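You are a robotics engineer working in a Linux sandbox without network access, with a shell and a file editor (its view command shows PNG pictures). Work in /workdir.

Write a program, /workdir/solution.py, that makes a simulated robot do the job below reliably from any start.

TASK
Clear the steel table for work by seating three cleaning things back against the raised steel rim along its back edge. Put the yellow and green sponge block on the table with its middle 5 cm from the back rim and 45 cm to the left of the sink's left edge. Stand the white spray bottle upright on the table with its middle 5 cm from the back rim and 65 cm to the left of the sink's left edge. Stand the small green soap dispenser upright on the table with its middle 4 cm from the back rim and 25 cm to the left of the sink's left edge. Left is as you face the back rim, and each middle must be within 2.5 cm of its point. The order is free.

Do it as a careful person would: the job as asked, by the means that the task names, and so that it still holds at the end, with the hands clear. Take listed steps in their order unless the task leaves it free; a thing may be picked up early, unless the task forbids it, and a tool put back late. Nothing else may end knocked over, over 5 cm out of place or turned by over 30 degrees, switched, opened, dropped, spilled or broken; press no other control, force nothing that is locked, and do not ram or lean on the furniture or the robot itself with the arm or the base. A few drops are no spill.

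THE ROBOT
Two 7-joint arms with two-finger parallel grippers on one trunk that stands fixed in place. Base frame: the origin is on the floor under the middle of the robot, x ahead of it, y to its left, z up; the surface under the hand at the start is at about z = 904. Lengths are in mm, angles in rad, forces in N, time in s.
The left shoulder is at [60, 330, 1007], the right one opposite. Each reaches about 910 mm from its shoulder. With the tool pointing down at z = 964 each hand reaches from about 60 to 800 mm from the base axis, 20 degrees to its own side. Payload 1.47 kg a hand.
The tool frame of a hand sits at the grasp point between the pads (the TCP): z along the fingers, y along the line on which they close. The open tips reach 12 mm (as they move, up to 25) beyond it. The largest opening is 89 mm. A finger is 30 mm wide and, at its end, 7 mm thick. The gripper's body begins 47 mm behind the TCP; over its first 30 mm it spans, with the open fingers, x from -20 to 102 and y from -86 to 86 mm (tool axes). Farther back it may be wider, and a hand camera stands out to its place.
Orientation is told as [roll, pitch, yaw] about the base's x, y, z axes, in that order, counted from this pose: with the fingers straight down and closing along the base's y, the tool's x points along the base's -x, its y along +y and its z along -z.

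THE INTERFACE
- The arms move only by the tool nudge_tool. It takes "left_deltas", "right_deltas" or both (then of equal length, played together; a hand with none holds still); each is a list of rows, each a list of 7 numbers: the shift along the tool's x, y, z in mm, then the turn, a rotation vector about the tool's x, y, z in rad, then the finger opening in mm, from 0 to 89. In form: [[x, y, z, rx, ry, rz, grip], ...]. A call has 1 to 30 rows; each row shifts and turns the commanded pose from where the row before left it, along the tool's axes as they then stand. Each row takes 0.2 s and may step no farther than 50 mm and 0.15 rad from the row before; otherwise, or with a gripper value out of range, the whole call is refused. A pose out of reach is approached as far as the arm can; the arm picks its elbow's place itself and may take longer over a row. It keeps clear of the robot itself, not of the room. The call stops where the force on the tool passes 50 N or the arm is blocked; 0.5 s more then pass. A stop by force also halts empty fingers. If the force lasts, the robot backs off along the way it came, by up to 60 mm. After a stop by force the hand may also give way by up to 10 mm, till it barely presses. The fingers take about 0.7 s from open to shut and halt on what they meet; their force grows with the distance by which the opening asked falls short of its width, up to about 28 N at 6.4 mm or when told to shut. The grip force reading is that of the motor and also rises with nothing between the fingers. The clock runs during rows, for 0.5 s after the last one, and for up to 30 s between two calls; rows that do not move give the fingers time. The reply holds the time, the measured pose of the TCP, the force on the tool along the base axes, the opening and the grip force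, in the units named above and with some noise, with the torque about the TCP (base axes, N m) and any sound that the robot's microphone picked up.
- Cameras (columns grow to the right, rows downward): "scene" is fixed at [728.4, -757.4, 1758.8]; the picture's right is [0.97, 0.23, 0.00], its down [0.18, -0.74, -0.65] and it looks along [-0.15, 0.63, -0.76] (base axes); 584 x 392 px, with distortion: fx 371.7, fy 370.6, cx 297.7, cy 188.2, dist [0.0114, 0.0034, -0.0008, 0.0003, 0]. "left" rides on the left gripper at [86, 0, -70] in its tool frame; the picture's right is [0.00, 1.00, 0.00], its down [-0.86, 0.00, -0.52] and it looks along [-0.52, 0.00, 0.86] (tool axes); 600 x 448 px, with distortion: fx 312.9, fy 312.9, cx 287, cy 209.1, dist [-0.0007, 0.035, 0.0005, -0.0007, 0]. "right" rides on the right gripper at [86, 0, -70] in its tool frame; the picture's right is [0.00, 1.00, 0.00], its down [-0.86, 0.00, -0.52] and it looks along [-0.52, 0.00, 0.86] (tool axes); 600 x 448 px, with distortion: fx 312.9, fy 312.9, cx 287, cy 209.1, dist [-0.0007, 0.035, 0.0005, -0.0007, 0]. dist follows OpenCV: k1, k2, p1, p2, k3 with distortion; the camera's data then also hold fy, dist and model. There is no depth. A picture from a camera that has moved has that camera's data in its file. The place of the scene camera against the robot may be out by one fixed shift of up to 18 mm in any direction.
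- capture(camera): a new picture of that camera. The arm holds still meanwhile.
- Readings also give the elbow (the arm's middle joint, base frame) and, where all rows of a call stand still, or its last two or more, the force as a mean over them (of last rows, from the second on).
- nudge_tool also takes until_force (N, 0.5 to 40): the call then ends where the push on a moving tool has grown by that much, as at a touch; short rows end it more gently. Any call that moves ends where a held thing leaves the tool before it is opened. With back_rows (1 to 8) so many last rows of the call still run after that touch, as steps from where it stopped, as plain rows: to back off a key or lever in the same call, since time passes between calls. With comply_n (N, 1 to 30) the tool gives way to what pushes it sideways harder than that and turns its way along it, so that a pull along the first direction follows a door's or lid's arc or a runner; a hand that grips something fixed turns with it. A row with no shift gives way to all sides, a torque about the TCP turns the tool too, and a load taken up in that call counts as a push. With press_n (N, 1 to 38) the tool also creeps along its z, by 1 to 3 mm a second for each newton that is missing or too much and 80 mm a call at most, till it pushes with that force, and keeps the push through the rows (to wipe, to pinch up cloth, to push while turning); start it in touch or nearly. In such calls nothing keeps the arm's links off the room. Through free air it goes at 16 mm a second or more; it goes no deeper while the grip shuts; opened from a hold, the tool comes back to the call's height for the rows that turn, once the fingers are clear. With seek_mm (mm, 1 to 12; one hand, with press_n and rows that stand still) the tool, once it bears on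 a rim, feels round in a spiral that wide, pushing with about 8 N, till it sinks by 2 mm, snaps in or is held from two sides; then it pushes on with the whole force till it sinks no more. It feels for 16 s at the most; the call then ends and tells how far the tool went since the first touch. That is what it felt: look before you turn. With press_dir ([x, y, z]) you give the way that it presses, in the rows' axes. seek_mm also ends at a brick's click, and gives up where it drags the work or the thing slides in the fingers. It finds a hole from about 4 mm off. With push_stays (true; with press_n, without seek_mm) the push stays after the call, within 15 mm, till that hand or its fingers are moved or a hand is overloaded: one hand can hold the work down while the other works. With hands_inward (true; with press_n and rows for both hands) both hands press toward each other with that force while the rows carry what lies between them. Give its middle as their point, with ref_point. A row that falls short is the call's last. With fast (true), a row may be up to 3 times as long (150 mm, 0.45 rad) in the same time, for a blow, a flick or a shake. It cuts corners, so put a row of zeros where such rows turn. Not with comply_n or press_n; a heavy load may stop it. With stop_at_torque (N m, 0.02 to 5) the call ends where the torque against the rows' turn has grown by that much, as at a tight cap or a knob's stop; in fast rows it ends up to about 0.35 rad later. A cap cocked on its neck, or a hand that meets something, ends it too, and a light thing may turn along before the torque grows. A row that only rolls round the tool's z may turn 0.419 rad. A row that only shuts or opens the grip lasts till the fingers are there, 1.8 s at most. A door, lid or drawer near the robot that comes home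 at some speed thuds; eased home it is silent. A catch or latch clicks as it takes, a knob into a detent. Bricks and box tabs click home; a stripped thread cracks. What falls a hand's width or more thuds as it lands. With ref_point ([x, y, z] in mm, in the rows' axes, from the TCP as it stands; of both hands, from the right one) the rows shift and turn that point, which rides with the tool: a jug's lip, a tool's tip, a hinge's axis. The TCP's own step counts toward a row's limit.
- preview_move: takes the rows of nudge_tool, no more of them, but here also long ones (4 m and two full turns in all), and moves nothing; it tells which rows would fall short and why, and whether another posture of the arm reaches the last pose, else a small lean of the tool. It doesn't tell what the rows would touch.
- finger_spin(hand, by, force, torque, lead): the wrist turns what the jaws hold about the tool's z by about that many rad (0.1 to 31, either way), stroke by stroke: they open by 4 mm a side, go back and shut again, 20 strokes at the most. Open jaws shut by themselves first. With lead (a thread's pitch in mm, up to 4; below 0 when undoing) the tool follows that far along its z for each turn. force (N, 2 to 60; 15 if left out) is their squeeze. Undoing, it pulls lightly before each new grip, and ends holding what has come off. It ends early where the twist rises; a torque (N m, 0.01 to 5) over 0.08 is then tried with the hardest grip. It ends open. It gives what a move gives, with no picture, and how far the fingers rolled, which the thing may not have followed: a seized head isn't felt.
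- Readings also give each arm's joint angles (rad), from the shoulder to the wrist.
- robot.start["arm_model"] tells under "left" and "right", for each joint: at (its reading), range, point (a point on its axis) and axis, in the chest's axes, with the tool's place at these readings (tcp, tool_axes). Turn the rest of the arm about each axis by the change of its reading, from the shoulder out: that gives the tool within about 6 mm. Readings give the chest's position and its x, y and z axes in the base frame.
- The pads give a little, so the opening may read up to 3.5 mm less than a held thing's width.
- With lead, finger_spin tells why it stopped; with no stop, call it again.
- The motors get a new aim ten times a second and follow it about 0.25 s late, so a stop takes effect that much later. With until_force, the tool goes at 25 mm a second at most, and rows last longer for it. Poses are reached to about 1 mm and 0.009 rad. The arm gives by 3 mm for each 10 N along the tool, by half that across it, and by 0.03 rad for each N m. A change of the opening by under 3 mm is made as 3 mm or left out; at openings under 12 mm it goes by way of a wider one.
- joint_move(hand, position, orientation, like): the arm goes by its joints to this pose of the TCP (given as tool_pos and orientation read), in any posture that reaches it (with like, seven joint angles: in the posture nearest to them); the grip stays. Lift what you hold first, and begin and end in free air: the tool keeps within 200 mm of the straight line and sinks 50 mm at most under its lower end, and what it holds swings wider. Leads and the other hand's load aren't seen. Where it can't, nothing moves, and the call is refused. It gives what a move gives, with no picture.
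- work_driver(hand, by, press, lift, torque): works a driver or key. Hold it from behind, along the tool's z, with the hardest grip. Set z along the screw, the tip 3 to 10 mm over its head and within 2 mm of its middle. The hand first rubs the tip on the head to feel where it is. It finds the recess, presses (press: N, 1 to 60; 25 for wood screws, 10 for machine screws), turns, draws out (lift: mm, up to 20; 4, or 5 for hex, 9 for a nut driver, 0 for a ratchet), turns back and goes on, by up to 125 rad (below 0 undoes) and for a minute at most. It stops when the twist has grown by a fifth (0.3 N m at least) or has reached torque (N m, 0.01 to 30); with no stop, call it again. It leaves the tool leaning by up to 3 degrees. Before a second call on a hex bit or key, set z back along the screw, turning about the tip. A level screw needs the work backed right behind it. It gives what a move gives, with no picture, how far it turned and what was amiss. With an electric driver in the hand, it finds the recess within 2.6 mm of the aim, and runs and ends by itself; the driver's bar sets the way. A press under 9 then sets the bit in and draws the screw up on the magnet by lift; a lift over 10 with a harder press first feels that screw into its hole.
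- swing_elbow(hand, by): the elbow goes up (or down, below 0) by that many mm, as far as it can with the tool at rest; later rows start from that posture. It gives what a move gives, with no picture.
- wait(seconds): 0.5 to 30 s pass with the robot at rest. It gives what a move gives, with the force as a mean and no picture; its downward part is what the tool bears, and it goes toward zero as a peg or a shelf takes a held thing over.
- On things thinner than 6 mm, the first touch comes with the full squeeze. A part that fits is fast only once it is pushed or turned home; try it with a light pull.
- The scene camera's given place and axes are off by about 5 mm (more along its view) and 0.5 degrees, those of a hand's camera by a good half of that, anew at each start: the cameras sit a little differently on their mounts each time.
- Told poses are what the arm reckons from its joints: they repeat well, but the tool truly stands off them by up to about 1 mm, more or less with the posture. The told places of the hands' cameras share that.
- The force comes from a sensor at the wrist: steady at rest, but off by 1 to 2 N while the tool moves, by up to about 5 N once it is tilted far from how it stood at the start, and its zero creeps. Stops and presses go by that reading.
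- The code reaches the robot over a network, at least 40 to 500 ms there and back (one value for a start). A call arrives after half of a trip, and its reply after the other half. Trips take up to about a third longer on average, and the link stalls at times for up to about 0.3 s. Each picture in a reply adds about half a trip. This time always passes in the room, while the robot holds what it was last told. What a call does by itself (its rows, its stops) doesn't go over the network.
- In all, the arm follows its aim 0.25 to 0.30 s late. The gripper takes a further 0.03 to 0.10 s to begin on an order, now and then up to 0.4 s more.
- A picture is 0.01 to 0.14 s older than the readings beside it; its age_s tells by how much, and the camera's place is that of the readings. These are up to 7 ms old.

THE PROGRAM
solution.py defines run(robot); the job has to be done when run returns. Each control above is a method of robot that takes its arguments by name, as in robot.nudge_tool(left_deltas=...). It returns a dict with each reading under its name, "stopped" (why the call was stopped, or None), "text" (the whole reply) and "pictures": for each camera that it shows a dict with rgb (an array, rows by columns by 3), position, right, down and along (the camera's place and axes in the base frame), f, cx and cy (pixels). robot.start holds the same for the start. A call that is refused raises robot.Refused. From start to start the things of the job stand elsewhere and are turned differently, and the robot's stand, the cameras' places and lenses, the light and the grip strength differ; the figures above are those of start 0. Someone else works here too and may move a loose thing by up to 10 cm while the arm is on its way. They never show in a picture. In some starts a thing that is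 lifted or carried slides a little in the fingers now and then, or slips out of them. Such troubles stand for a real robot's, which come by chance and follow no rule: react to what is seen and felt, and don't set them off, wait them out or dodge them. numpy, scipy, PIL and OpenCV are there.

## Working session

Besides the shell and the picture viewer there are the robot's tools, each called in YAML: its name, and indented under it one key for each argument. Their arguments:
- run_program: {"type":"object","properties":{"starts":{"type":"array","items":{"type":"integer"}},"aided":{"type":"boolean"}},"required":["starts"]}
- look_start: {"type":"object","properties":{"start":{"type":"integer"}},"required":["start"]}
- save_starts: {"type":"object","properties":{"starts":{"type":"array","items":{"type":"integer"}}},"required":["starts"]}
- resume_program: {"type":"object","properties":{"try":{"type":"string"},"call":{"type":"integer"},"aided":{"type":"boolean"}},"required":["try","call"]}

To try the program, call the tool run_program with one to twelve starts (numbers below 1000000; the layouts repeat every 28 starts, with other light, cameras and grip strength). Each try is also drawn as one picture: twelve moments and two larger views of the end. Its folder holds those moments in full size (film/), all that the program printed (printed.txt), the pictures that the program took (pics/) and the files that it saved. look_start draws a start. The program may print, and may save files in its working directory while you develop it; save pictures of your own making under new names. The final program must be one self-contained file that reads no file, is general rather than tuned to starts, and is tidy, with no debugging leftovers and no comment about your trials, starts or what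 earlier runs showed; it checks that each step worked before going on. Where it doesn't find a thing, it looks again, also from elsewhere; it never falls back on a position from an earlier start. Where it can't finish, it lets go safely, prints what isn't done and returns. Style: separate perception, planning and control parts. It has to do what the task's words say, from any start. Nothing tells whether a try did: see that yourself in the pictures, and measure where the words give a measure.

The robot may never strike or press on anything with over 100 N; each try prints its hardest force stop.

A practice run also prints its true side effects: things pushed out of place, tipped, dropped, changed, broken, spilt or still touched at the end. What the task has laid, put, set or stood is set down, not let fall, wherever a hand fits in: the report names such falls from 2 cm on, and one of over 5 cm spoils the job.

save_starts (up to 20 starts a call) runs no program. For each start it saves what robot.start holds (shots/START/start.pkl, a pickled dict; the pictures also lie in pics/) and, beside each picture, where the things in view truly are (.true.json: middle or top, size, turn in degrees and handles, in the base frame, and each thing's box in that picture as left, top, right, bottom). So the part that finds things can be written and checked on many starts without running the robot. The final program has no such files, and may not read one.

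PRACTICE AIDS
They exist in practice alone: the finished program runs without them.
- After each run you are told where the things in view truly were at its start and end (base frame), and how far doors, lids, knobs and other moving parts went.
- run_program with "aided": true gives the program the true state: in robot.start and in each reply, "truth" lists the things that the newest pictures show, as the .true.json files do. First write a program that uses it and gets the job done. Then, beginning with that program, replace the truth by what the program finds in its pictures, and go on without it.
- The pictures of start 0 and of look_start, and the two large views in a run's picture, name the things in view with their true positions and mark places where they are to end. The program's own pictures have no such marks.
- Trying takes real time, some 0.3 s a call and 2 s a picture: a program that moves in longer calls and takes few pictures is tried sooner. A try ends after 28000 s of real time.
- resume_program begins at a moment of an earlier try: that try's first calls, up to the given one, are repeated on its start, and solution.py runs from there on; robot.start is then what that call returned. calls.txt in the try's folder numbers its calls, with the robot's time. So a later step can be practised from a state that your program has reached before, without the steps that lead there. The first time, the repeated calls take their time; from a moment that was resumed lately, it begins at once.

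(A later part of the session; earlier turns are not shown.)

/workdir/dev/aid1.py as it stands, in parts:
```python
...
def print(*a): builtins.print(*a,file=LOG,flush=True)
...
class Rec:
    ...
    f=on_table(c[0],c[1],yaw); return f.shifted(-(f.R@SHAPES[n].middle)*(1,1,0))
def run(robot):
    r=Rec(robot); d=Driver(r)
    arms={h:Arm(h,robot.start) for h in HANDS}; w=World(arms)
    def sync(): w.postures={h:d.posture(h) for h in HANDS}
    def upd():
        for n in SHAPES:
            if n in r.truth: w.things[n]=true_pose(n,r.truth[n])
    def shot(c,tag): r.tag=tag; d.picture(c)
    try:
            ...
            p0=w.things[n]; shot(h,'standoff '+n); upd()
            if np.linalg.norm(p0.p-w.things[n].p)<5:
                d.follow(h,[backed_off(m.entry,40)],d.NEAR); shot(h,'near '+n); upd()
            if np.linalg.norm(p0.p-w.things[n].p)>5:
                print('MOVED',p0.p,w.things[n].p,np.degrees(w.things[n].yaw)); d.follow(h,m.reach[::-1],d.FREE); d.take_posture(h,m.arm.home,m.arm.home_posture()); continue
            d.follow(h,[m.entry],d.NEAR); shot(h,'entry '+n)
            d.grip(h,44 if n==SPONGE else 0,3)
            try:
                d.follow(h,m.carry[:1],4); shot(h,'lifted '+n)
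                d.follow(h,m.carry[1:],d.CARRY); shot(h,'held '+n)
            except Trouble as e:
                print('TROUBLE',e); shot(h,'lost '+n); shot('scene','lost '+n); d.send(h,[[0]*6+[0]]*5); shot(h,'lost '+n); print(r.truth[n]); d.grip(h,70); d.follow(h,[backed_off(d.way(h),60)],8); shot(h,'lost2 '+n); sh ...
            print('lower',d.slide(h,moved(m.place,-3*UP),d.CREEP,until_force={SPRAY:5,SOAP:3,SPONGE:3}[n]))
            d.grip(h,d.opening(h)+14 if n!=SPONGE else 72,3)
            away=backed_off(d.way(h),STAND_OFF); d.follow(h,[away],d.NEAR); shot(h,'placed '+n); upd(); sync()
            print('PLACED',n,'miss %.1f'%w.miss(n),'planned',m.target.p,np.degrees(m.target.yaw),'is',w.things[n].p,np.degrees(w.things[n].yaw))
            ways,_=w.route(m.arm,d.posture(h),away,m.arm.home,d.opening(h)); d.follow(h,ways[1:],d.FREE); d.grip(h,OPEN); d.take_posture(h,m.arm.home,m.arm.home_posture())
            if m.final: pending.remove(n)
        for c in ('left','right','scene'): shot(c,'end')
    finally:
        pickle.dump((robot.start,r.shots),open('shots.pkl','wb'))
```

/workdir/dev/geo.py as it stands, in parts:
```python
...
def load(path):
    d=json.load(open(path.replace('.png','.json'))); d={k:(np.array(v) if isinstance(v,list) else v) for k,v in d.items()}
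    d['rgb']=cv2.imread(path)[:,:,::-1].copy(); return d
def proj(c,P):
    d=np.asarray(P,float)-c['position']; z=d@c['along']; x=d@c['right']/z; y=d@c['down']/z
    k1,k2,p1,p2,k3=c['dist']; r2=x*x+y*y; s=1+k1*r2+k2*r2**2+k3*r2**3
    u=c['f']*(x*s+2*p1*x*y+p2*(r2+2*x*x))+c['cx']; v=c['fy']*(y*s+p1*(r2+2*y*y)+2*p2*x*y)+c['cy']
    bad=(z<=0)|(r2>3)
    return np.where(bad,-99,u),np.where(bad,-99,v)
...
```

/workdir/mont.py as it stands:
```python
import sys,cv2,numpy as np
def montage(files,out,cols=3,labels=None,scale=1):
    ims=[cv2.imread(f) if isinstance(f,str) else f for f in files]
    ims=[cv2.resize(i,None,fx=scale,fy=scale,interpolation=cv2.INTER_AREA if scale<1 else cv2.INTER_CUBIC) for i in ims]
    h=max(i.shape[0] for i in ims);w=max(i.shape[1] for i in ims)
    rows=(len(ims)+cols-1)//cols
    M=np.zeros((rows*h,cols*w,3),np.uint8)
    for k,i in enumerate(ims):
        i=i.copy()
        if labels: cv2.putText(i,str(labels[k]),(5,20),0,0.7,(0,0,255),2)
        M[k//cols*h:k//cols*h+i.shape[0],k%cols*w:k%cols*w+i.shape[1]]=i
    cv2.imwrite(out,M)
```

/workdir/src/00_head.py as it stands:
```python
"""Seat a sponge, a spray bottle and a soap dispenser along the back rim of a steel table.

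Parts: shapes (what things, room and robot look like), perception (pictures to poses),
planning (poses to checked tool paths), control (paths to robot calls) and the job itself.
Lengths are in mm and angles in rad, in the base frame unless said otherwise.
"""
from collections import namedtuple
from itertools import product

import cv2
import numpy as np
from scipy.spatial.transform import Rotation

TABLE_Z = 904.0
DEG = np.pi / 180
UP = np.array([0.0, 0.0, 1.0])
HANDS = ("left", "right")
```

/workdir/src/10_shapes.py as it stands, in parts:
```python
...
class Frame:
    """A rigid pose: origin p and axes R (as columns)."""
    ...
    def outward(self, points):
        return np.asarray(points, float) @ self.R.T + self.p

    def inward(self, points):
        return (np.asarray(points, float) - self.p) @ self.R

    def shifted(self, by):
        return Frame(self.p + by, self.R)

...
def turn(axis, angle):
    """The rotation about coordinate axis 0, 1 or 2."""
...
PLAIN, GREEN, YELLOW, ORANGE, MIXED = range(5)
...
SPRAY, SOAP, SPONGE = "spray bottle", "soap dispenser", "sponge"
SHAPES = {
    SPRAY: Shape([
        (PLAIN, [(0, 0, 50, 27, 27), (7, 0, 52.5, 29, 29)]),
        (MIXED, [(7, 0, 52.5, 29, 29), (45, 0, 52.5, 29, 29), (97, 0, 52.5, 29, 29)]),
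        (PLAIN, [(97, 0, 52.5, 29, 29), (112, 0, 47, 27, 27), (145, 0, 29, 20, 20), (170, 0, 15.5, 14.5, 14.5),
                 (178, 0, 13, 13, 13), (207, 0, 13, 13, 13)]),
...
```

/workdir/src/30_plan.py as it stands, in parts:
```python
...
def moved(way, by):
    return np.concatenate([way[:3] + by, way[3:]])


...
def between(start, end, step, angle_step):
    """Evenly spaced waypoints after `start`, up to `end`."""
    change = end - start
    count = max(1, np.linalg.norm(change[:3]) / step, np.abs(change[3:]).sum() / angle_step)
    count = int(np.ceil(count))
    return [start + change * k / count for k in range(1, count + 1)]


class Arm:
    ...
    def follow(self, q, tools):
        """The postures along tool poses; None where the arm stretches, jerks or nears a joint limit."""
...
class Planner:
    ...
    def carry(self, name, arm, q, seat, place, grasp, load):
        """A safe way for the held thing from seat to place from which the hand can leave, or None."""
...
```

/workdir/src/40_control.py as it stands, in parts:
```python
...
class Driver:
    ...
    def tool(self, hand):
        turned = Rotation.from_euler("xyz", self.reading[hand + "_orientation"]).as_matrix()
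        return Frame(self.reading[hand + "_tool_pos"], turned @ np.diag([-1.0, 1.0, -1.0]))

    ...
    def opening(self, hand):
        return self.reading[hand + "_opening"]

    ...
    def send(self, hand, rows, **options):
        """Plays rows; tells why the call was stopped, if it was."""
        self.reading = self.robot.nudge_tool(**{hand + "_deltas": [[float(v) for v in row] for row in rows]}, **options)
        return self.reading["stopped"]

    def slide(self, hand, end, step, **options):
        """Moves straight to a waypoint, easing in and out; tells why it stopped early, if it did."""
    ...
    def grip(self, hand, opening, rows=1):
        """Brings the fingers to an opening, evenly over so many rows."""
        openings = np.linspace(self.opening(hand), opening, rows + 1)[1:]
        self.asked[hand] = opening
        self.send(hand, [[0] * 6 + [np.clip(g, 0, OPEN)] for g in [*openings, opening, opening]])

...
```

```bash
cd /workdir && python3 - <<'E'
s=open('dev/aid1.py').read()
a=s.index("            try:\n                d.follow(h,m.carry[:1]"); b=s.index("            away=backed_off")
s=s[:a]+'''            shot(h,'gripped '+n); rel0=d.tool(h).inward(r.truth[n]['centre'])
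            try:
                d.follow(h,m.carry[:1],4); shot(h,'lifted '+n)
                for a,b in zip(m.carry,m.carry[1:]):
                    for way in between(a,b,70,0.5):
                        d.follow(h,[way],d.CARRY)
                        rel=d.tool(h).inward(r.truth[n]['centre'])
                        if np.linalg.norm(rel-rel0)>3: print('SLID',n,d.tool(h).R@(rel-rel0),rel-rel0,r.truth[n].get('tilt')); rel0=rel; shot(h,'slid '+n)
                shot(h,'held '+n)
            except Trouble as e:
                print('TROUBLE',e); shot(h,'lost '+n); shot('scene','lost '+n); d.send(h,[[0]*6+[0]]*5); shot(h,'lost '+n); print(r.truth[n]); break
            print('lower',d.slide(h,moved(m.place,-3*UP),d.CREEP,until_force={SPRAY:5,SOAP:3,SPONGE:3}[n]))
            d.grip(h,d.opening(h)+8 if n!=SPONGE else 72,3)
            if n!=SPONGE: d.follow(h,[m.place],2); d.grip(h,56,2)
'''+s[b:]
s=s.replace("def run(robot):","CARRY_LIFT=32.\ndef run(robot):")
open('dev/aid1.py','w').write(s)
E
cat src/00_head.py src/10_shapes.py src/30_plan.py src/40_control.py dev/aid1.py > solution.py
```

```text
(no output)
```

run_program:
  starts: [5,8,10,14,15,16,17,18,19,20]
  aided: true

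```text
start 5: the program ran to its end; ended at 193 s after 107 calls; force stops 0; side effects: none; picture: runs/013_start5/film.png
truly, at the start (base frame, mm): sponge middle [553.0, -418.0, 920.0]; steel table top top [590.0, -20.0, 904.0], turned -90.0 degrees; spray bottle middle [614.0, -50.0, 1039.0], turned -90.0 degrees; soap dispenser middle [316.0, -456.0, 972.0], turned -90.0 degrees; soap dispenser pump middle [316.0, -446.0, 1062.0], slid to -0.0 (shut 0.0, open 13.0); red jar lid middle [498.0, 133.0, 907.0], turned -90.0 degrees
truly, at the end (base frame, mm): sponge middle [876.0, -40.0, 920.0]; steel table top top [590.0, -20.0, 904.0], turned -90.0 degrees; spray bottle middle [881.0, 160.0, 1039.0], turned -97.0 degrees; soap dispenser middle [889.0, -240.0, 972.0], turned -100.0 degrees
truly, parts that move: soap dispenser pump slides from 0 (shut) to 13 (open) mm: -0 at the start, -0 to -0 on the way, -0 at the end; spray bottle trigger turns from 0 (shut) to 20 (open) degrees: -0 at the start, -0 to -0 on the way, -0 at the end; tap spout turns from 0 (shut) to 140 (open) degrees: 0 at the start, 0 to 0 on the way, 0 at the end

start 8: the program ran to its end; ended at 165 s after 96 calls; force stops 0; side effects: none; picture: runs/013_start8/film.png
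truly, at the start (base frame, mm): sponge middle [360.0, 94.0, 920.0]; steel table top top [490.0, -70.0, 904.0], turned -90.0 degrees; spray bottle middle [653.0, 151.0, 1039.0], turned -90.0 degrees; soap dispenser middle [652.0, -432.0, 972.0], turned -90.0 degrees; spray bottle trigger middle [653.0, 188.0, 1129.0], turned to -0.0 degrees (shut 0.0, open 20.0); red jar lid middle [470.0, 250.0, 907.0], turned -90.0 degrees; soap dispenser pump middle [652.0, -422.0, 1062.0], slid to -0.0 (shut 0.0, open 13.0)
truly, at the end (base frame, mm): sponge middle [775.0, -90.0, 920.0]; steel table top top [490.0, -70.0, 904.0], turned -90.0 degrees; spray bottle middle [780.0, 109.0, 1039.0], turned -90.0 degrees; soap dispenser middle [789.0, -290.0, 972.0], turned -90.0 degrees
truly, parts that move: spray bottle trigger turns from 0 (shut) to 20 (open) degrees: -0 at the start, -0 to -0 on the way, -0 at the end; soap dispenser pump slides from 0 (shut) to 13 (open) mm: -0 at the start, -0 to -0 on the way, -0 at the end; tap spout turns from 0 (shut) to 140 (open) degrees: 0 at the start, 0 to 0 on the way, 0 at the end; tap lever turns from 0 (shut) to 42 (open) degrees: 0 at the start, 0 to 0 on the way, 0 at the end; tap temperature knob turns from 0 (shut) to 90 (open) degrees: -0 at the start, -0 to -0 on the way, -0 at the end

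start 10: the program ran to its end; ended at 182 s after 99 calls; force stops 0; side effects: none; picture: runs/013_start10/film.png
truly, at the start (base frame, mm): sponge middle [478.0, -80.0, 920.0]; steel table top top [590.0, -70.0, 904.0], turned -90.0 degrees; spray bottle middle [404.0, 165.0, 1039.0], turned -90.0 degrees; soap dispenser middle [835.0, -356.0, 972.0], turned -90.0 degrees; spray bottle trigger middle [404.0, 202.0, 1129.0], turned to -0.0 degrees (shut 0.0, open 20.0)
truly, at the end (base frame, mm): sponge middle [875.0, -90.0, 920.0]; steel table top top [590.0, -70.0, 904.0], turned -90.0 degrees; spray bottle middle [878.0, 109.0, 1039.0], turned -120.0 degrees; soap dispenser middle [890.0, -291.0, 972.0], turned -90.0 degrees
truly, parts that move: spray bottle trigger turns from 0 (shut) to 20 (open) degrees: -0 at the start, -0 to -0 on the way, -0 at the end; can opener head slides from 0 (shut) to 100 (open) mm: -0 at the start, -0 to -0 on the way, -0 at the end; soap dispenser pump slides from 0 (shut) to 13 (open) mm: -0 at the start, -0 to -0 on the way, -0 at the end; tap spout turns from 0 (shut) to 140 (open) degrees: 0 at the start, 0 to 0 on the way, 0 at the end; tap lever turns from 0 (shut) to 42 (open) degrees: 0 at the start, 0 to 0 on the way, 0 at the end; tap temperature knob turns from 0 (shut) to 90 (open) degrees: -0 at the start, -0 to -0 on the way, -0 at the end

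start 14: the program ran to its end; ended at 216 s after 110 calls; force stops 0; side effects: none; picture: runs/013_start14/film.png
truly, at the start (base frame, mm): sponge middle [304.0, 72.0, 920.0]; steel table top top [490.0, 230.0, 904.0], turned -90.0 degrees; spray bottle middle [303.0, 621.0, 1039.0], turned -90.0 degrees; soap dispenser middle [329.0, -76.0, 972.0], turned -90.0 degrees; soap dispenser pump middle [329.0, -66.0, 1062.0], slid to -0.0 (shut 0.0, open 13.0); red jar lid middle [202.0, 550.0, 907.0], turned -90.0 degrees
truly, at the end (base frame, mm): sponge middle [775.0, 210.0, 920.0]; steel table top top [490.0, 230.0, 904.0], turned -90.0 degrees; spray bottle middle [780.0, 408.0, 1039.0], turned 88.0 degrees; soap dispenser middle [789.0, 10.0, 972.0], turned -90.0 degrees; tap spout middle [632.0, -464.0, 1200.0], turned to 0.0 degrees (shut 0.0, open 140.0)
truly, parts that move: soap dispenser pump slides from 0 (shut) to 13 (open) mm: -0 at the start, -0 to -0 on the way, -0 at the end; tap spout turns from 0 (shut) to 140 (open) degrees: 0 at the start, 0 to 0 on the way, 0 at the end; spray bottle trigger turns from 0 (shut) to 20 (open) degrees: -0 at the start, -0 to -0 on the way, -0 at the end; can opener head slides from 0 (shut) to 100 (open) mm: -0 at the start, -0 to -0 on the way, -0 at the end; can opener crank turns from 0 (shut) to 360 (open) degrees: 0 at the start, 0 to 0 on the way, 0 at the end; tap lever turns from 0 (shut) to 42 (open) degrees: 0 at the start, 0 to 0 on the way, 0 at the end

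start 15: the program ran to its end; ended at 220 s after 103 calls; force stops 0; side effects: none; picture: runs/013_start15/film.png
truly, at the start (base frame, mm): sponge middle [756.0, -153.0, 920.0]; steel table top top [590.0, -20.0, 904.0], turned -90.0 degrees; spray bottle middle [434.0, 0.0, 1039.0], turned -90.0 degrees; soap dispenser middle [464.0, -442.0, 972.0], turned -90.0 degrees; spray bottle trigger middle [434.0, 37.0, 1129.0], turned to -0.0 degrees (shut 0.0, open 20.0); red jar lid middle [498.0, 141.0, 907.0], turned -90.0 degrees; soap dispenser pump middle [464.0, -432.0, 1062.0], slid to -0.0 (shut 0.0, open 13.0)
truly, at the end (base frame, mm): sponge middle [878.0, -38.0, 920.0]; steel table top top [590.0, -20.0, 904.0], turned -90.0 degrees; spray bottle middle [875.0, 160.0, 1039.0], turned -130.0 degrees; soap dispenser middle [888.0, -240.0, 972.0], turned -100.0 degrees
truly, parts that move: spray bottle trigger turns from 0 (shut) to 20 (open) degrees: -0 at the start, -0 to -0 on the way, -0 at the end; soap dispenser pump slides from 0 (shut) to 13 (open) mm: -0 at the start, -0 to -0 on the way, -0 at the end; tap spout turns from 0 (shut) to 140 (open) degrees: 0 at the start, 0 to 0 on the way, 0 at the end; tap lever turns from 0 (shut) to 42 (open) degrees: 0 at the start, 0 to 0 on the way, 0 at the end; tap temperature knob turns from 0 (shut) to 90 (open) degrees: -0 at the start, -0 to -0 on the way, -0 at the end

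start 16: the program ran to its end; ended at 208 s after 100 calls; force stops 0; side effects: none; picture: runs/013_start16/film.png
truly, at the start (base frame, mm): sponge middle [497.0, 27.0, 920.0]; steel table top top [490.0, -70.0, 904.0], turned -90.0 degrees; spray bottle middle [513.0, 162.0, 1039.0], turned -90.0 degrees; soap dispenser middle [425.0, -114.0, 972.0], turned -90.0 degrees; soap dispenser pump middle [425.0, -104.0, 1062.0], slid to -0.0 (shut 0.0, open 13.0); spray bottle trigger middle [513.0, 199.0, 1129.0], turned to -0.0 degrees (shut 0.0, open 20.0); red jar lid middle [280.0, 250.0, 907.0], turned -90.0 degrees
truly, at the end (base frame, mm): sponge middle [775.0, -89.0, 920.0]; steel table top top [490.0, -70.0, 904.0], turned -90.0 degrees; spray bottle middle [780.0, 112.0, 1039.0], turned -90.0 degrees; soap dispenser middle [785.0, -288.0, 972.0], turned -120.0 degrees
truly, parts that move: soap dispenser pump slides from 0 (shut) to 13 (open) mm: -0 at the start, -0 to -0 on the way, -0 at the end; spray bottle trigger turns from 0 (shut) to 20 (open) degrees: -0 at the start, -0 to -0 on the way, -0 at the end; tap spout turns from 0 (shut) to 140 (open) degrees: 0 at the start, 0 to 0 on the way, 0 at the end

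start 17: the program ran to its end; ended at 163 s after 97 calls; force stops 0; side effects: none; picture: runs/013_start17/film.png
truly, at the start (base frame, mm): sponge middle [559.0, -76.0, 920.0]; steel table top top [490.0, -20.0, 904.0], turned -90.0 degrees; spray bottle middle [559.0, 93.0, 1039.0], turned -90.0 degrees; soap dispenser middle [418.0, -447.0, 972.0], turned -90.0 degrees; spray bottle trigger middle [559.0, 130.0, 1129.0], turned to -0.0 degrees (shut 0.0, open 20.0); red jar lid middle [398.0, 143.0, 907.0], turned -90.0 degrees; soap dispenser pump middle [418.0, -437.0, 1062.0], slid to -0.0 (shut 0.0, open 13.0)
truly, at the end (base frame, mm): sponge middle [775.0, -41.0, 920.0]; steel table top top [490.0, -20.0, 904.0], turned -90.0 degrees; spray bottle middle [780.0, 161.0, 1039.0], turned -90.0 degrees; soap dispenser middle [790.0, -239.0, 972.0], turned -90.0 degrees
truly, parts that move: spray bottle trigger turns from 0 (shut) to 20 (open) degrees: -0 at the start, -0 to -0 on the way, -0 at the end; soap dispenser pump slides from 0 (shut) to 13 (open) mm: -0 at the start, -0 to -0 on the way, -0 at the end; tap spout turns from 0 (shut) to 140 (open) degrees: 0 at the start, 0 to 0 on the way, 0 at the end; tap lever turns from 0 (shut) to 42 (open) degrees: 0 at the start, 0 to 0 on the way, 0 at the end; tap temperature knob turns from 0 (shut) to 90 (open) degrees: -0 at the start, -0 to -0 on the way, -0 at the end

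start 18: the program ran to its end; ended at 211 s after 100 calls; force stops 0; side effects: none; picture: runs/013_start18/film.png
truly, at the start (base frame, mm): sponge middle [442.0, -176.0, 920.0]; steel table top top [540.0, -70.0, 904.0], turned -90.0 degrees; spray bottle middle [396.0, 73.0, 1039.0], turned -90.0 degrees; soap dispenser middle [592.0, -298.0, 972.0], turned -90.0 degrees; spray bottle trigger middle [396.0, 109.0, 1129.0], turned to -0.0 degrees (shut 0.0, open 20.0); soap dispenser pump middle [592.0, -288.0, 1062.0], slid to -0.0 (shut 0.0, open 13.0); red jar lid middle [384.0, 250.0, 907.0], turned -90.0 degrees
truly, at the end (base frame, mm): sponge middle [825.0, -89.0, 920.0]; steel table top top [540.0, -70.0, 904.0], turned -90.0 degrees; spray bottle middle [827.0, 109.0, 1039.0], turned -120.0 degrees; soap dispenser middle [839.0, -290.0, 972.0], turned -90.0 degrees
truly, parts that move: spray bottle trigger turns from 0 (shut) to 20 (open) degrees: -0 at the start, -0 to -0 on the way, -0 at the end; soap dispenser pump slides from 0 (shut) to 13 (open) mm: -0 at the start, -0 to -0 on the way, -0 at the end; tap spout turns from 0 (shut) to 140 (open) degrees: 0 at the start, 0 to 0 on the way, 0 at the end; tap lever turns from 0 (shut) to 42 (open) degrees: 0 at the start, 0 to 0 on the way, 0 at the end

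start 19: the program ran to its end; ended at 223 s after 113 calls; force stops 0; side effects: none; picture: runs/013_start19/film.png
truly, at the start (base frame, mm): sponge middle [220.0, 163.0, 920.0]; steel table top top [490.0, 330.0, 904.0], turned -90.0 degrees; spray bottle middle [281.0, 572.0, 1039.0], turned -90.0 degrees; soap dispenser middle [354.0, 80.0, 972.0], turned -90.0 degrees; soap dispenser pump middle [354.0, 90.0, 1062.0], slid to -0.0 (shut 0.0, open 13.0); spray bottle trigger middle [281.0, 608.0, 1129.0], turned to -0.0 degrees (shut 0.0, open 20.0); red jar lid middle [398.0, 512.0, 907.0], turned -90.0 degrees
truly, at the end (base frame, mm): sponge middle [775.0, 309.0, 920.0]; steel table top top [490.0, 330.0, 904.0], turned -90.0 degrees; spray bottle middle [772.0, 508.0, 1039.0], turned -136.0 degrees; soap dispenser middle [790.0, 109.0, 972.0], turned -88.0 degrees; tap spout middle [632.0, -364.0, 1200.0], turned to 0.0 degrees (shut 0.0, open 140.0); soap bottle cap middle [445.0, -580.0, 1156.0], turned -78.0 degrees; soap bottle flip lid middle [452.0, -615.0, 1165.0], turned to 152.0 degrees (shut 0.0, open 165.0)
truly, parts that move: soap dispenser pump slides from 0 (shut) to 13 (open) mm: -0 at the start, -0 to -0 on the way, -0 at the end; spray bottle trigger turns from 0 (shut) to 20 (open) degrees: -0 at the start, -0 to -0 on the way, -0 at the end; tap spout turns from 0 (shut) to 140 (open) degrees: 0 at the start, 0 to 0 on the way, 0 at the end; soap bottle flip lid turns from 0 (shut) to 165 (open) degrees: 152 at the start, 152 to 152 on the way, 152 at the end; can opener head slides from 0 (shut) to 100 (open) mm: -0 at the start, -0 to -0 on the way, -0 at the end; can opener crank turns from 0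 (shut) to 360 (open) degrees: 0 at the start, 0 to 0 on the way, 0 at the end; tap lever turns from 0 (shut) to 42 (open) degrees: 0 at the start, 0 to 0 on the way, 0 at the end

start 20: the program ran to its end; ended at 230 s after 106 calls; force stops 0; side effects: none; picture: runs/013_start20/film.png
truly, at the start (base frame, mm): sponge middle [227.0, 142.0, 920.0]; steel table top top [490.0, 130.0, 904.0], turned -90.0 degrees; spray bottle middle [466.0, 172.0, 1039.0], turned -90.0 degrees; soap dispenser middle [325.0, -63.0, 972.0], turned -90.0 degrees; spray bottle trigger middle [466.0, 209.0, 1129.0], turned to -0.0 degrees (shut 0.0, open 20.0); soap dispenser pump middle [325.0, -53.0, 1062.0], slid to -0.0 (shut 0.0, open 13.0); red jar lid middle [329.0, 450.0, 907.0], turned -90.0 degrees
truly, at the end (base frame, mm): sponge middle [775.0, 110.0, 920.0]; steel table top top [490.0, 130.0, 904.0], turned -90.0 degrees; spray bottle middle [781.0, 309.0, 1039.0], turned -90.0 degrees; soap dispenser middle [788.0, -90.0, 972.0], turned -100.0 degrees; tap spout middle [632.0, -564.0, 1200.0], turned to 0.0 degrees (shut 0.0, open 140.0)
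truly, parts that move: spray bottle trigger turns from 0 (shut) to 20 (open) degrees: -0 at the start, -0 to -0 on the way, -0 at the end; soap dispenser pump slides from 0 (shut) to 13 (open) mm: -0 at the start, -0 to -0 on the way, -0 at the end; tap spout turns from 0 (shut) to 140 (open) degrees: 0 at the start, 0 to 0 on the way, 0 at the end
```

```bash
cd /workdir && grep "SLID\|MOVED\|TROUBLE" runs/013*/log.txt | cut -c1-150| sed 's/  */ /g'; grep -B1 "SLID" runs/013_start{5,8,10}/log.txt | grep -v SLID| cut -c1-190| sed 's/  */ /g'
```

```text
runs/013_start10/log.txt:SLID sponge [ 0.9 0.5 -3. ] [-2. -0.5 2.4] None
runs/013_start14/log.txt:SLID sponge [ 0.5 0.3 -3.6] [-1.5 -0.6 3.2] None
runs/013_start15/log.txt:SLID sponge [ 1.2 0.6 -3.6] [-2.3 0.6 3. ] None
runs/013_start16/log.txt:SLID sponge [ 0.1 0.3 -3.1] [-2.1 0.1 2.3] None
runs/013_start18/log.txt:SLID sponge [ 0.7 -0.5 -3.2] [-2.6 0.8 1.9] None
runs/013_start19/log.txt:SLID spray bottle [ 0.4 -1.7 -4.8] [-5. -0.1 -0.9] 0
runs/013_start19/log.txt:SLID soap dispenser [ 0. 0.2 -3.4] [-2.8 -0.2 1.8] 0
runs/013_start19/log.txt:SLID sponge [-0.4 0.3 -4.4] [-1.8 -0.5 4. ] None
runs/013_start20/log.txt:SLID sponge [ 0.1 0.4 -3.1] [-2. 0.1 2.4] None
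runs/013_start5/log.txt:SLID spray bottle [-0.2 -0.1 -7.3] [-7.3 0. 1.1] 0
runs/013_start5/log.txt:SLID sponge [ 0.5 -0.4 -3.3] [-2.7 -0.4 2. ] None
runs/013_start8/log.txt:SLID sponge [-0.7 0.5 -2.9] [-1.9 -0.8 2.3] None
runs/013_start5/log.txt- 46.2 l [823.8, 152.3, 1132.1] F [2.9, 2.1, -9.0] M [-0.14, 0.11, -0.18] g 32.3 27.5 ([835.0, 159.0, 1063.0], -97.0, 0)
--
runs/013_start5/log.txt- 152.5 r [591.9, -358.2, 964.3] F [-0.2, -0.7, -1.6] M [-0.15, -0.09, 0.05] g 46.3 6.5 ([594.0, -368.0, 948.0], None, None)
--
runs/013_start8/log.txt- 130.1 r [421.4, 57.2, 965.8] F [0.4, -0.1, -0.2] M [0.02, 0.04, 0.06] g 45.5 6.2 ([422.0, 66.0, 947.0], None, None)
--
runs/013_start10/log.txt- 156.4 r [868.9, -90.6, 964.9] F [0.8, -0.3, -2.3] M [0.03, -0.23, 0.07] g 45.2 6.0 ([879.0, -90.0, 947.0], None, None)
```

```bash
cd /workdir && python3 - <<'E'
import pickle,glob,numpy as np
for f in sorted(glob.glob('runs/01[0-3]*/shots.pkl')):
    st,sh=pickle.load(open(f,'rb')); t0={t['name']:t for t in st['truth']}; seen=set(); out=[]
    for s in sh:
        if s['tag'].split(' ')[0] in('gripped','lifted','lost'): seen.add(s['tag'].split(' ',1)[1])
        for n,t in s['truth'].items():
            t0.setdefault(n,t)
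            if 'centre' in t and not any(n.startswith(k) for k in seen) and np.linalg.norm(np.subtract(t['centre'],t0[n]['centre']))>3: out.append((s['tag'],n,t0[n]['centre'],t['centre'])); t0[n]=t
    if out: print(f,out)
E
grep -A8 "^    3[0-9].* g 32" runs/012_start8/log.txt | head -3 | cut -c1-150; cat runs/012_start8/calls.txt | sed -n 18,30p | cut -c1-200; python3 -c "
from mont import montage
import glob
f=sorted(glob.glob('runs/012_start5/pics/*left.png'))[-4:]+sorted(glob.glob('runs/012_start10/pics/*left.png'))[-3:-1]
montage(f,'v/a.png',3)"
```

```text
    32.0 l [643.9, 142.5, 1101.5] F [-0.1, 1.0, -0.5] M [0.13, -0.07, 0.15] g 32.4 28.2 ([653.0, 151.0, 1039.0], -90.0, 0)
    34.0 l [644.1, 142.2, 1116.4] F [0.3, -1.0, -8.5] M [0.06, -0.01, 0.16] g 32.8 28.2 ([652.0, 147.0, 1041.0], -88.0, 3)
    36.8 l [725.3, 102.2, 1116.8] F [0.2, -1.0, -8.7] M [0.05, -0.04, 0.14] g 32.8 27.9 ([733.0, 107.0, 1041.0], -88.0, 2)
18 29.9 s capture
19 32.0 s nudge_tool
20 34.0 s nudge_tool
21 34.1 s capture
22 36.8 s nudge_tool
23 38.6 s nudge_tool
24 38.7 s capture
25 40.7 s nudge_tool
26 43.5 s nudge_tool
27 46.8 s nudge_tool
28 46.9 s capture
```

View /workdir/v/a.png

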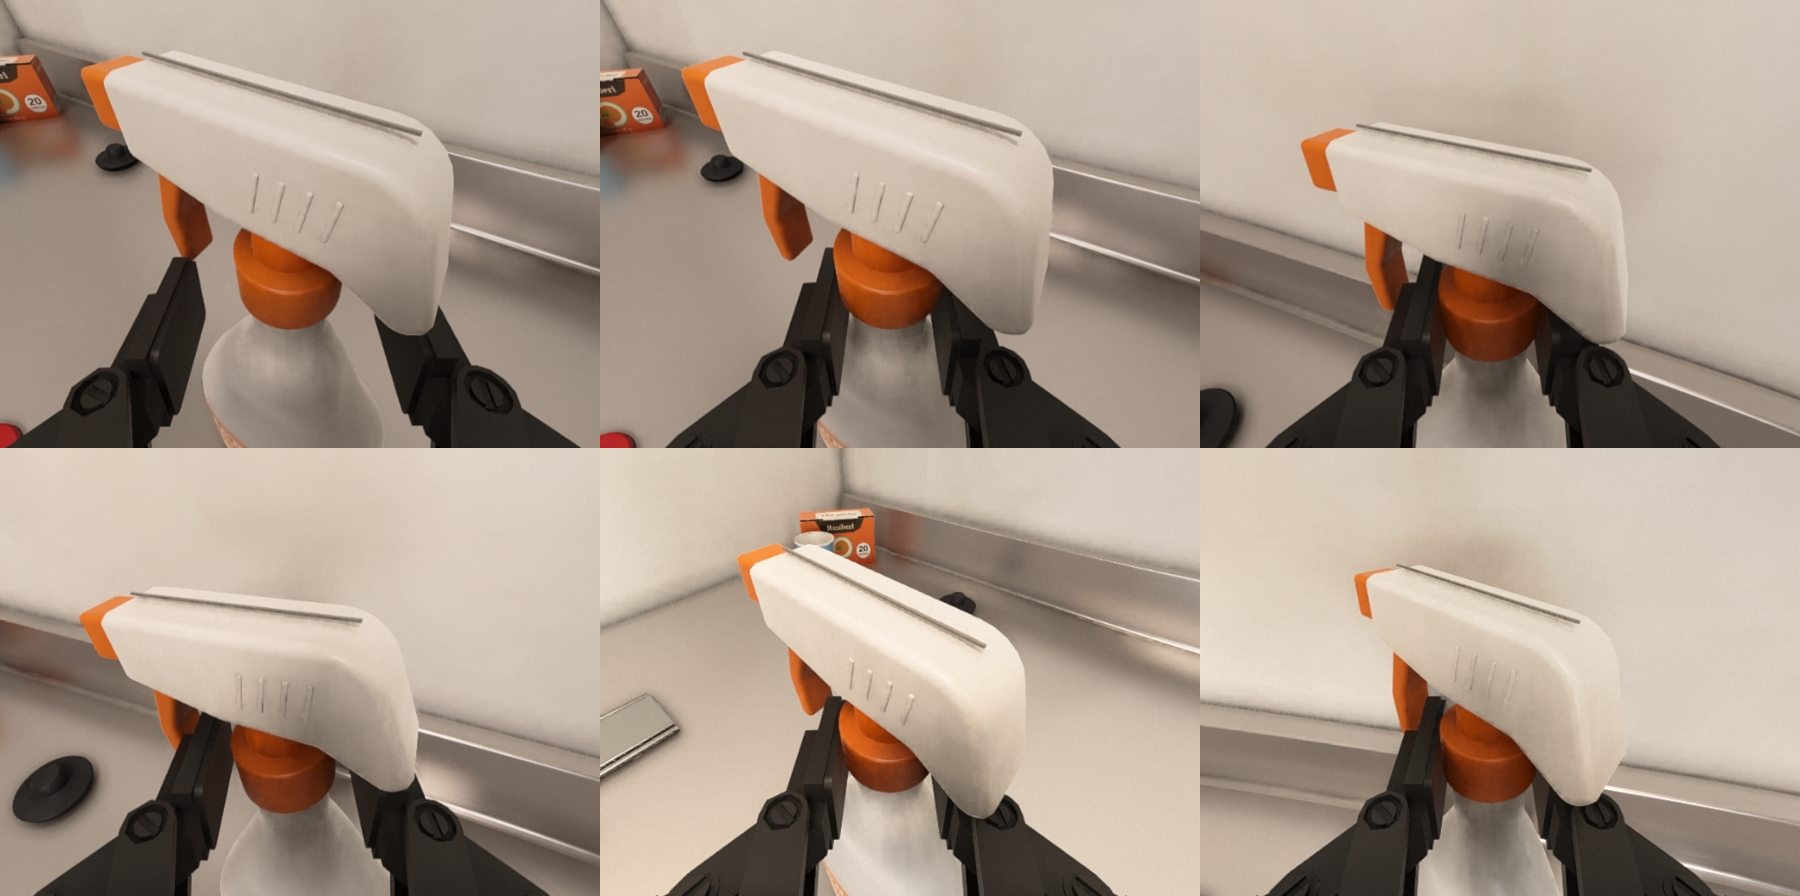

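```bash
cd /workdir && cat > dev/data.py <<'E'
import pickle,glob,sys
import numpy as np
def true_pose(n,t):
    c=np.array(t['centre'],float)
    if n==SPONGE:
        k=np.array(t['corners']); e=max([k[1]-k[0],k[2]-k[1]],key=np.linalg.norm); yaw=np.arctan2(e[1],e[0])
    else: yaw=np.radians(t['yaw']+180)
    f=Frame((c[0],c[1],c[2]-{SPRAY:135,SOAP:68.4,SPONGE:16}[n]),turn(2,yaw)); return f.shifted(-(f.R@SHAPES[n].middle)*(1,1,0))
def shots(pattern='runs/01[0-3]*'):
    for f in sorted(glob.glob(pattern+'/shots.pkl')):
        st,sh=pickle.load(open(f,'rb'))
        yield f.split('/')[1],st,sh
E
cat > dev/c1.py <<'E'
exec(''.join(open(f'src/{n}.py').read() for n in ('00_head','10_shapes'))); exec(open('dev/data.py').read())
sys.path[:0]=['.','dev']; from mont import montage
ims=[];lab=[]
for name,st,sh in shots('runs/01[23]*'):
    s=[x for x in sh if x['tag']=='survey' and x['cam']!='scene']
    if name[4:] in ('start3','start7','start12','start14','start15','start19','start10','start20') and not(name=='012_start10'):
        for x in s: ims.append(x['pic']['rgb'][:,:,::-1].copy()); lab.append(name[4:]+x['cam'][0])
montage(ims,'v/a.png',4,lab,0.8)
E
python3 dev/c1.py
```

```text
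(no output)
```

View /workdir/v/a.png

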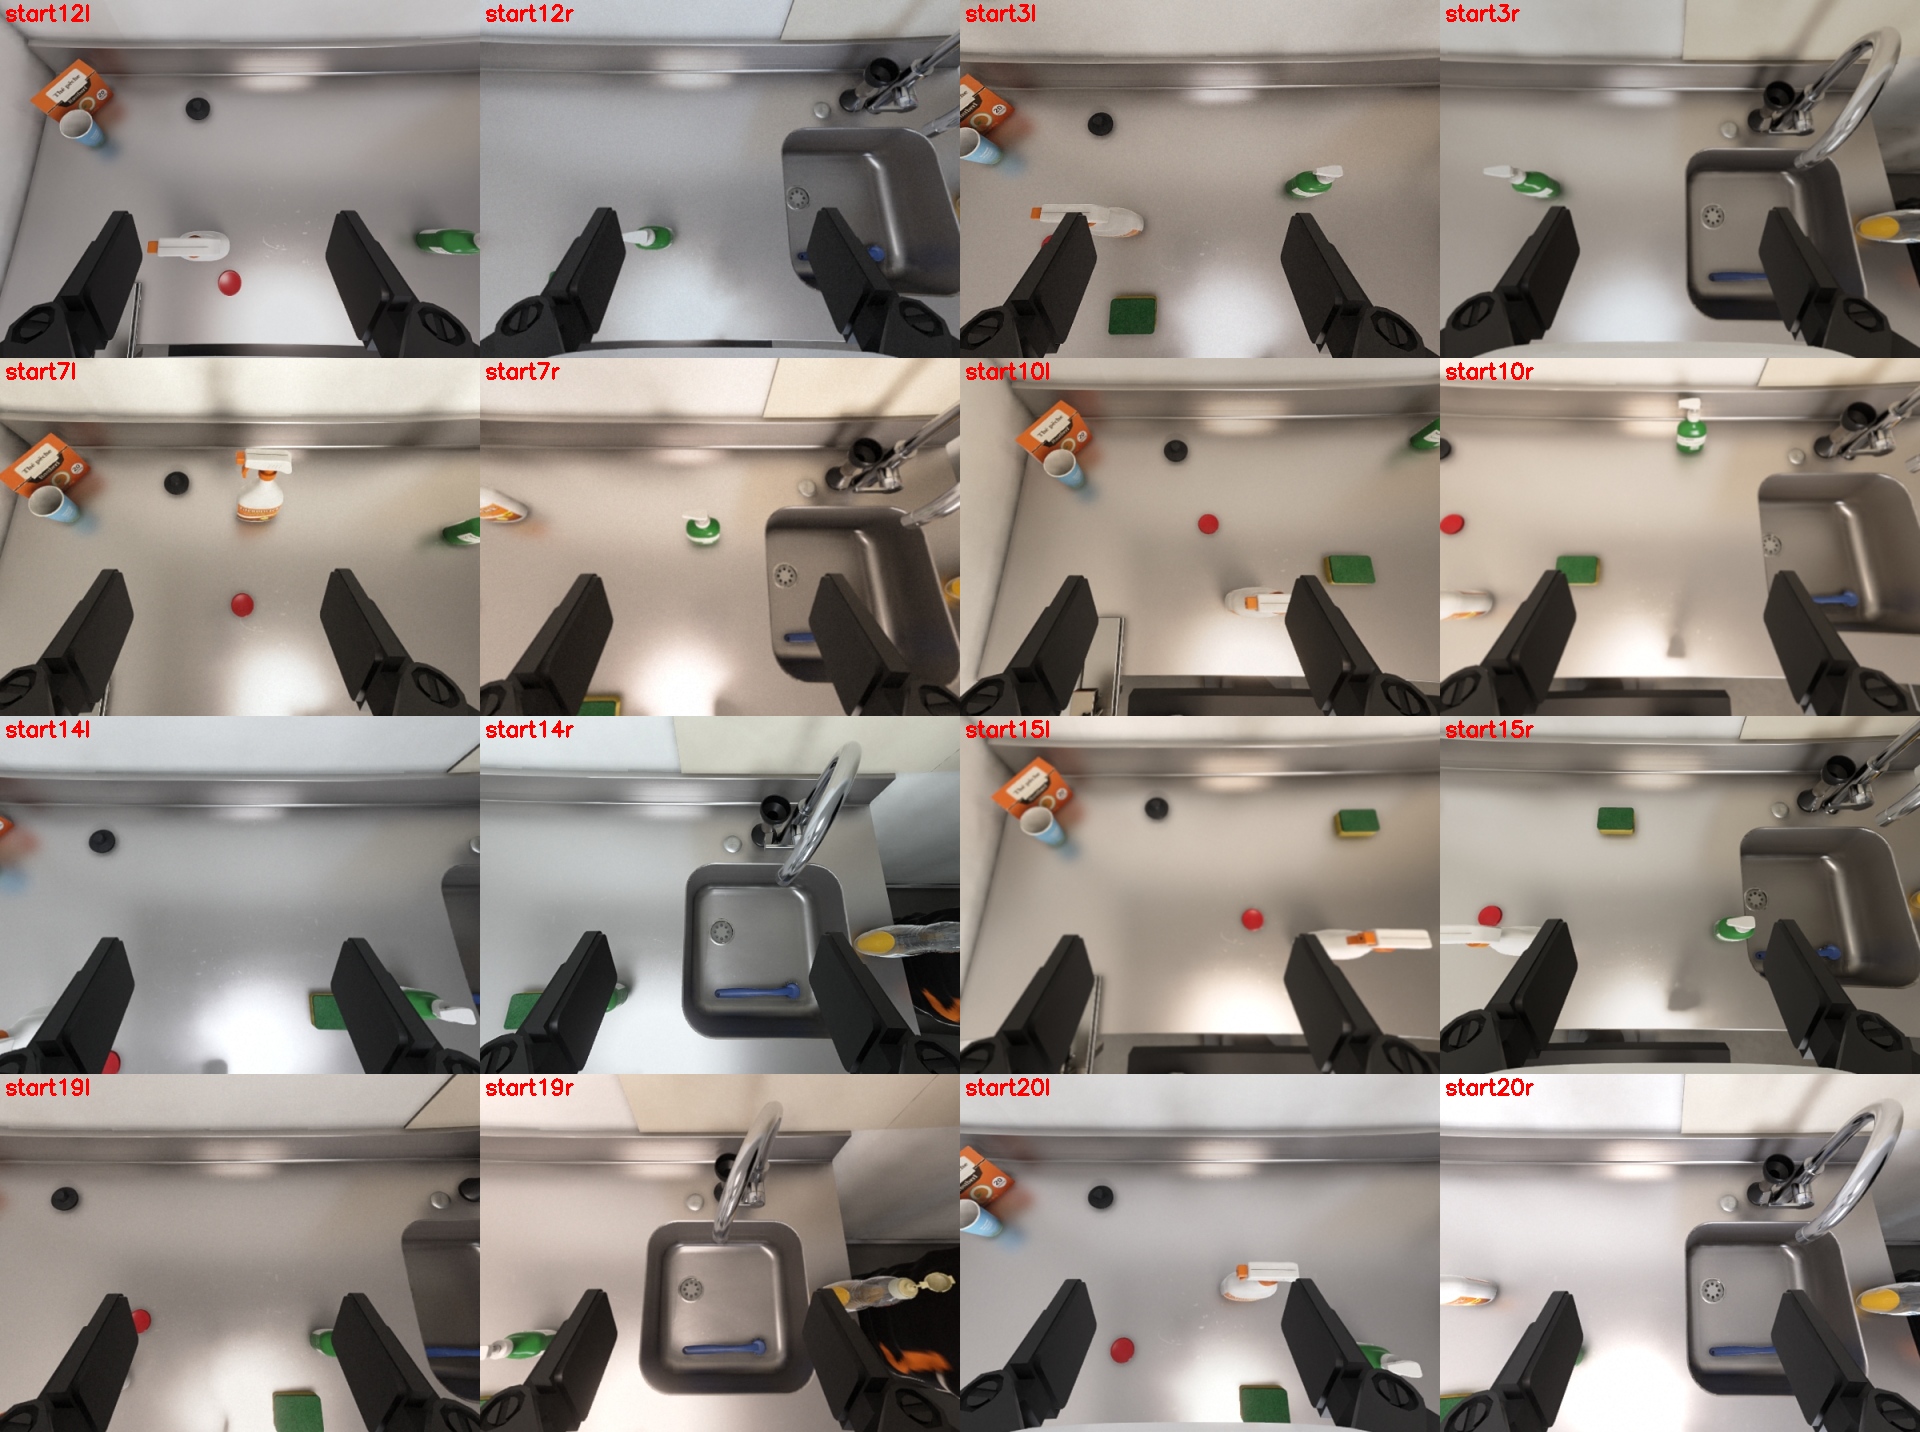

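```bash
cd /workdir && cat > dev/c2.py <<'E'
exec(''.join(open(f'src/{n}.py').read() for n in ('00_head','10_shapes'))); exec(open('dev/data.py').read())
sys.path[:0]=['.','dev']; from mont import montage; import geo
N=400
H=np.zeros((6,N,N))
def chroma(rgb):
    f=cv2.GaussianBlur(rgb.astype('f4'),(0,0),0.7)
    s=f[::4,::4].reshape(-1,3); m=s.mean(1); s=s[(m>80)&(s.max(1)<245)]
    white=np.median(s/s.mean(1,keepdims=True),axis=0)
    L=np.log(f/white+12)
    return L[...,1]-L[...,0], L[...,1]-L[...,2], f.mean(2)
for name,st,sh in shots():
    for x in sh:
        if x['cam']=='scene' or x['tag'].split()[0] not in('survey','standoff','near','placed','end'): continue
        p={k:np.array(v) for k,v in x['pic'].items()}; a,b,v=chroma(p['rgb'])
        lab=np.zeros(a.shape,'u1'); sl=[]
        for n in SHAPES:
            if n in x['truth']:
                P=true_pose(n,x['truth'][n])
                for c,r0,r1 in SHAPES[n].slabs:
                    pts=P.outward(np.vstack([r0,r1])); u,w=geo.proj(p,pts)
                    if (u==-99).any(): continue
                    sl.append((np.linalg.norm(pts.mean(0)-p['position']),(4 if n==SOAP and c==GREEN else 9 if c==MIXED else 5 if c==PLAIN else c),np.c_[u,w]))
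        for _,c,uv in sorted(sl,key=lambda r:-r[0]): cv2.fillConvexPoly(lab,cv2.convexHull(uv.round().astype('i4')),c)
        k=2 if x['tag'] in('survey','end') else 7
        for c in range(6):
            m=cv2.erode((lab==c).astype('u1'),np.ones((2*k+1,)*2 if c not in(2,) else (3,3)))>0
            H[c]+=np.histogram2d(b[m],a[m],N,[[-1,2],[-2,1.5]])[0]
ims=[]
for c in range(6):
    im=cv2.applyColorMap((np.log1p(H[c])/np.log1p(H[c].max())*255).astype('u1')[::-1],cv2.COLORMAP_TURBO)
    for t in np.arange(-2,2,0.5):
        cv2.line(im,(int((t+2)/3.5*N),0),(int((t+2)/3.5*N),N),(255,255,255) if t==0 else (90,90,90)); cv2.line(im,(0,N-int((t+1)/3*N)),(N,N-int((t+1)/3*N)),(255,255,255) if t==0 else (90,90,90))
    ims.append(im)
montage(ims,'v/a.png',3,['bg','sponge green','yellow','orange','soap green','plain'])
E
OMP_NUM_THREADS=1 python3 dev/c2.py
```

```text
(no output)
```

View /workdir/v/a.png

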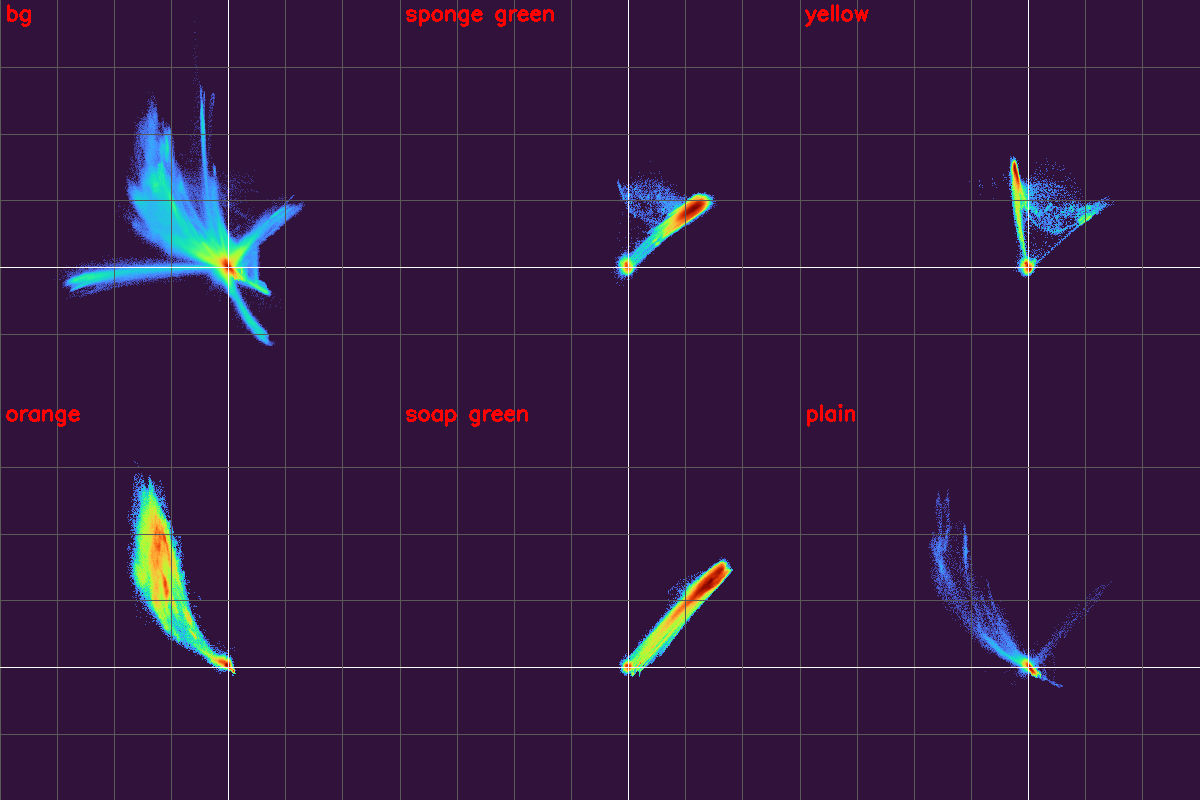

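```bash
cd /workdir && cat > dev/c1.py <<'E'
exec(''.join(open(f'src/{n}.py').read() for n in ('00_head','10_shapes'))); exec(open('dev/data.py').read())
sys.path[:0]=['.','dev']; from mont import montage
ims=[];lab=[]
for name,st,sh in shots('runs/01[23]*'):
    for r,n in (('012_start13','soap'),('013_start14','soap'),('013_start15','sponge'),('013_start19','sponge')):
        if name==r:
            for x in sh:
                if n in x['tag'] and x['tag'].split()[0] in('standoff','entry','lifted','held','placed'): ims.append(x['pic']['rgb'][:,:,::-1].copy()); lab.append(x['tag'])
montage(ims,'v/a.png',5,lab,0.6)
E
python3 dev/c1.py
```

```text
(no output)
```

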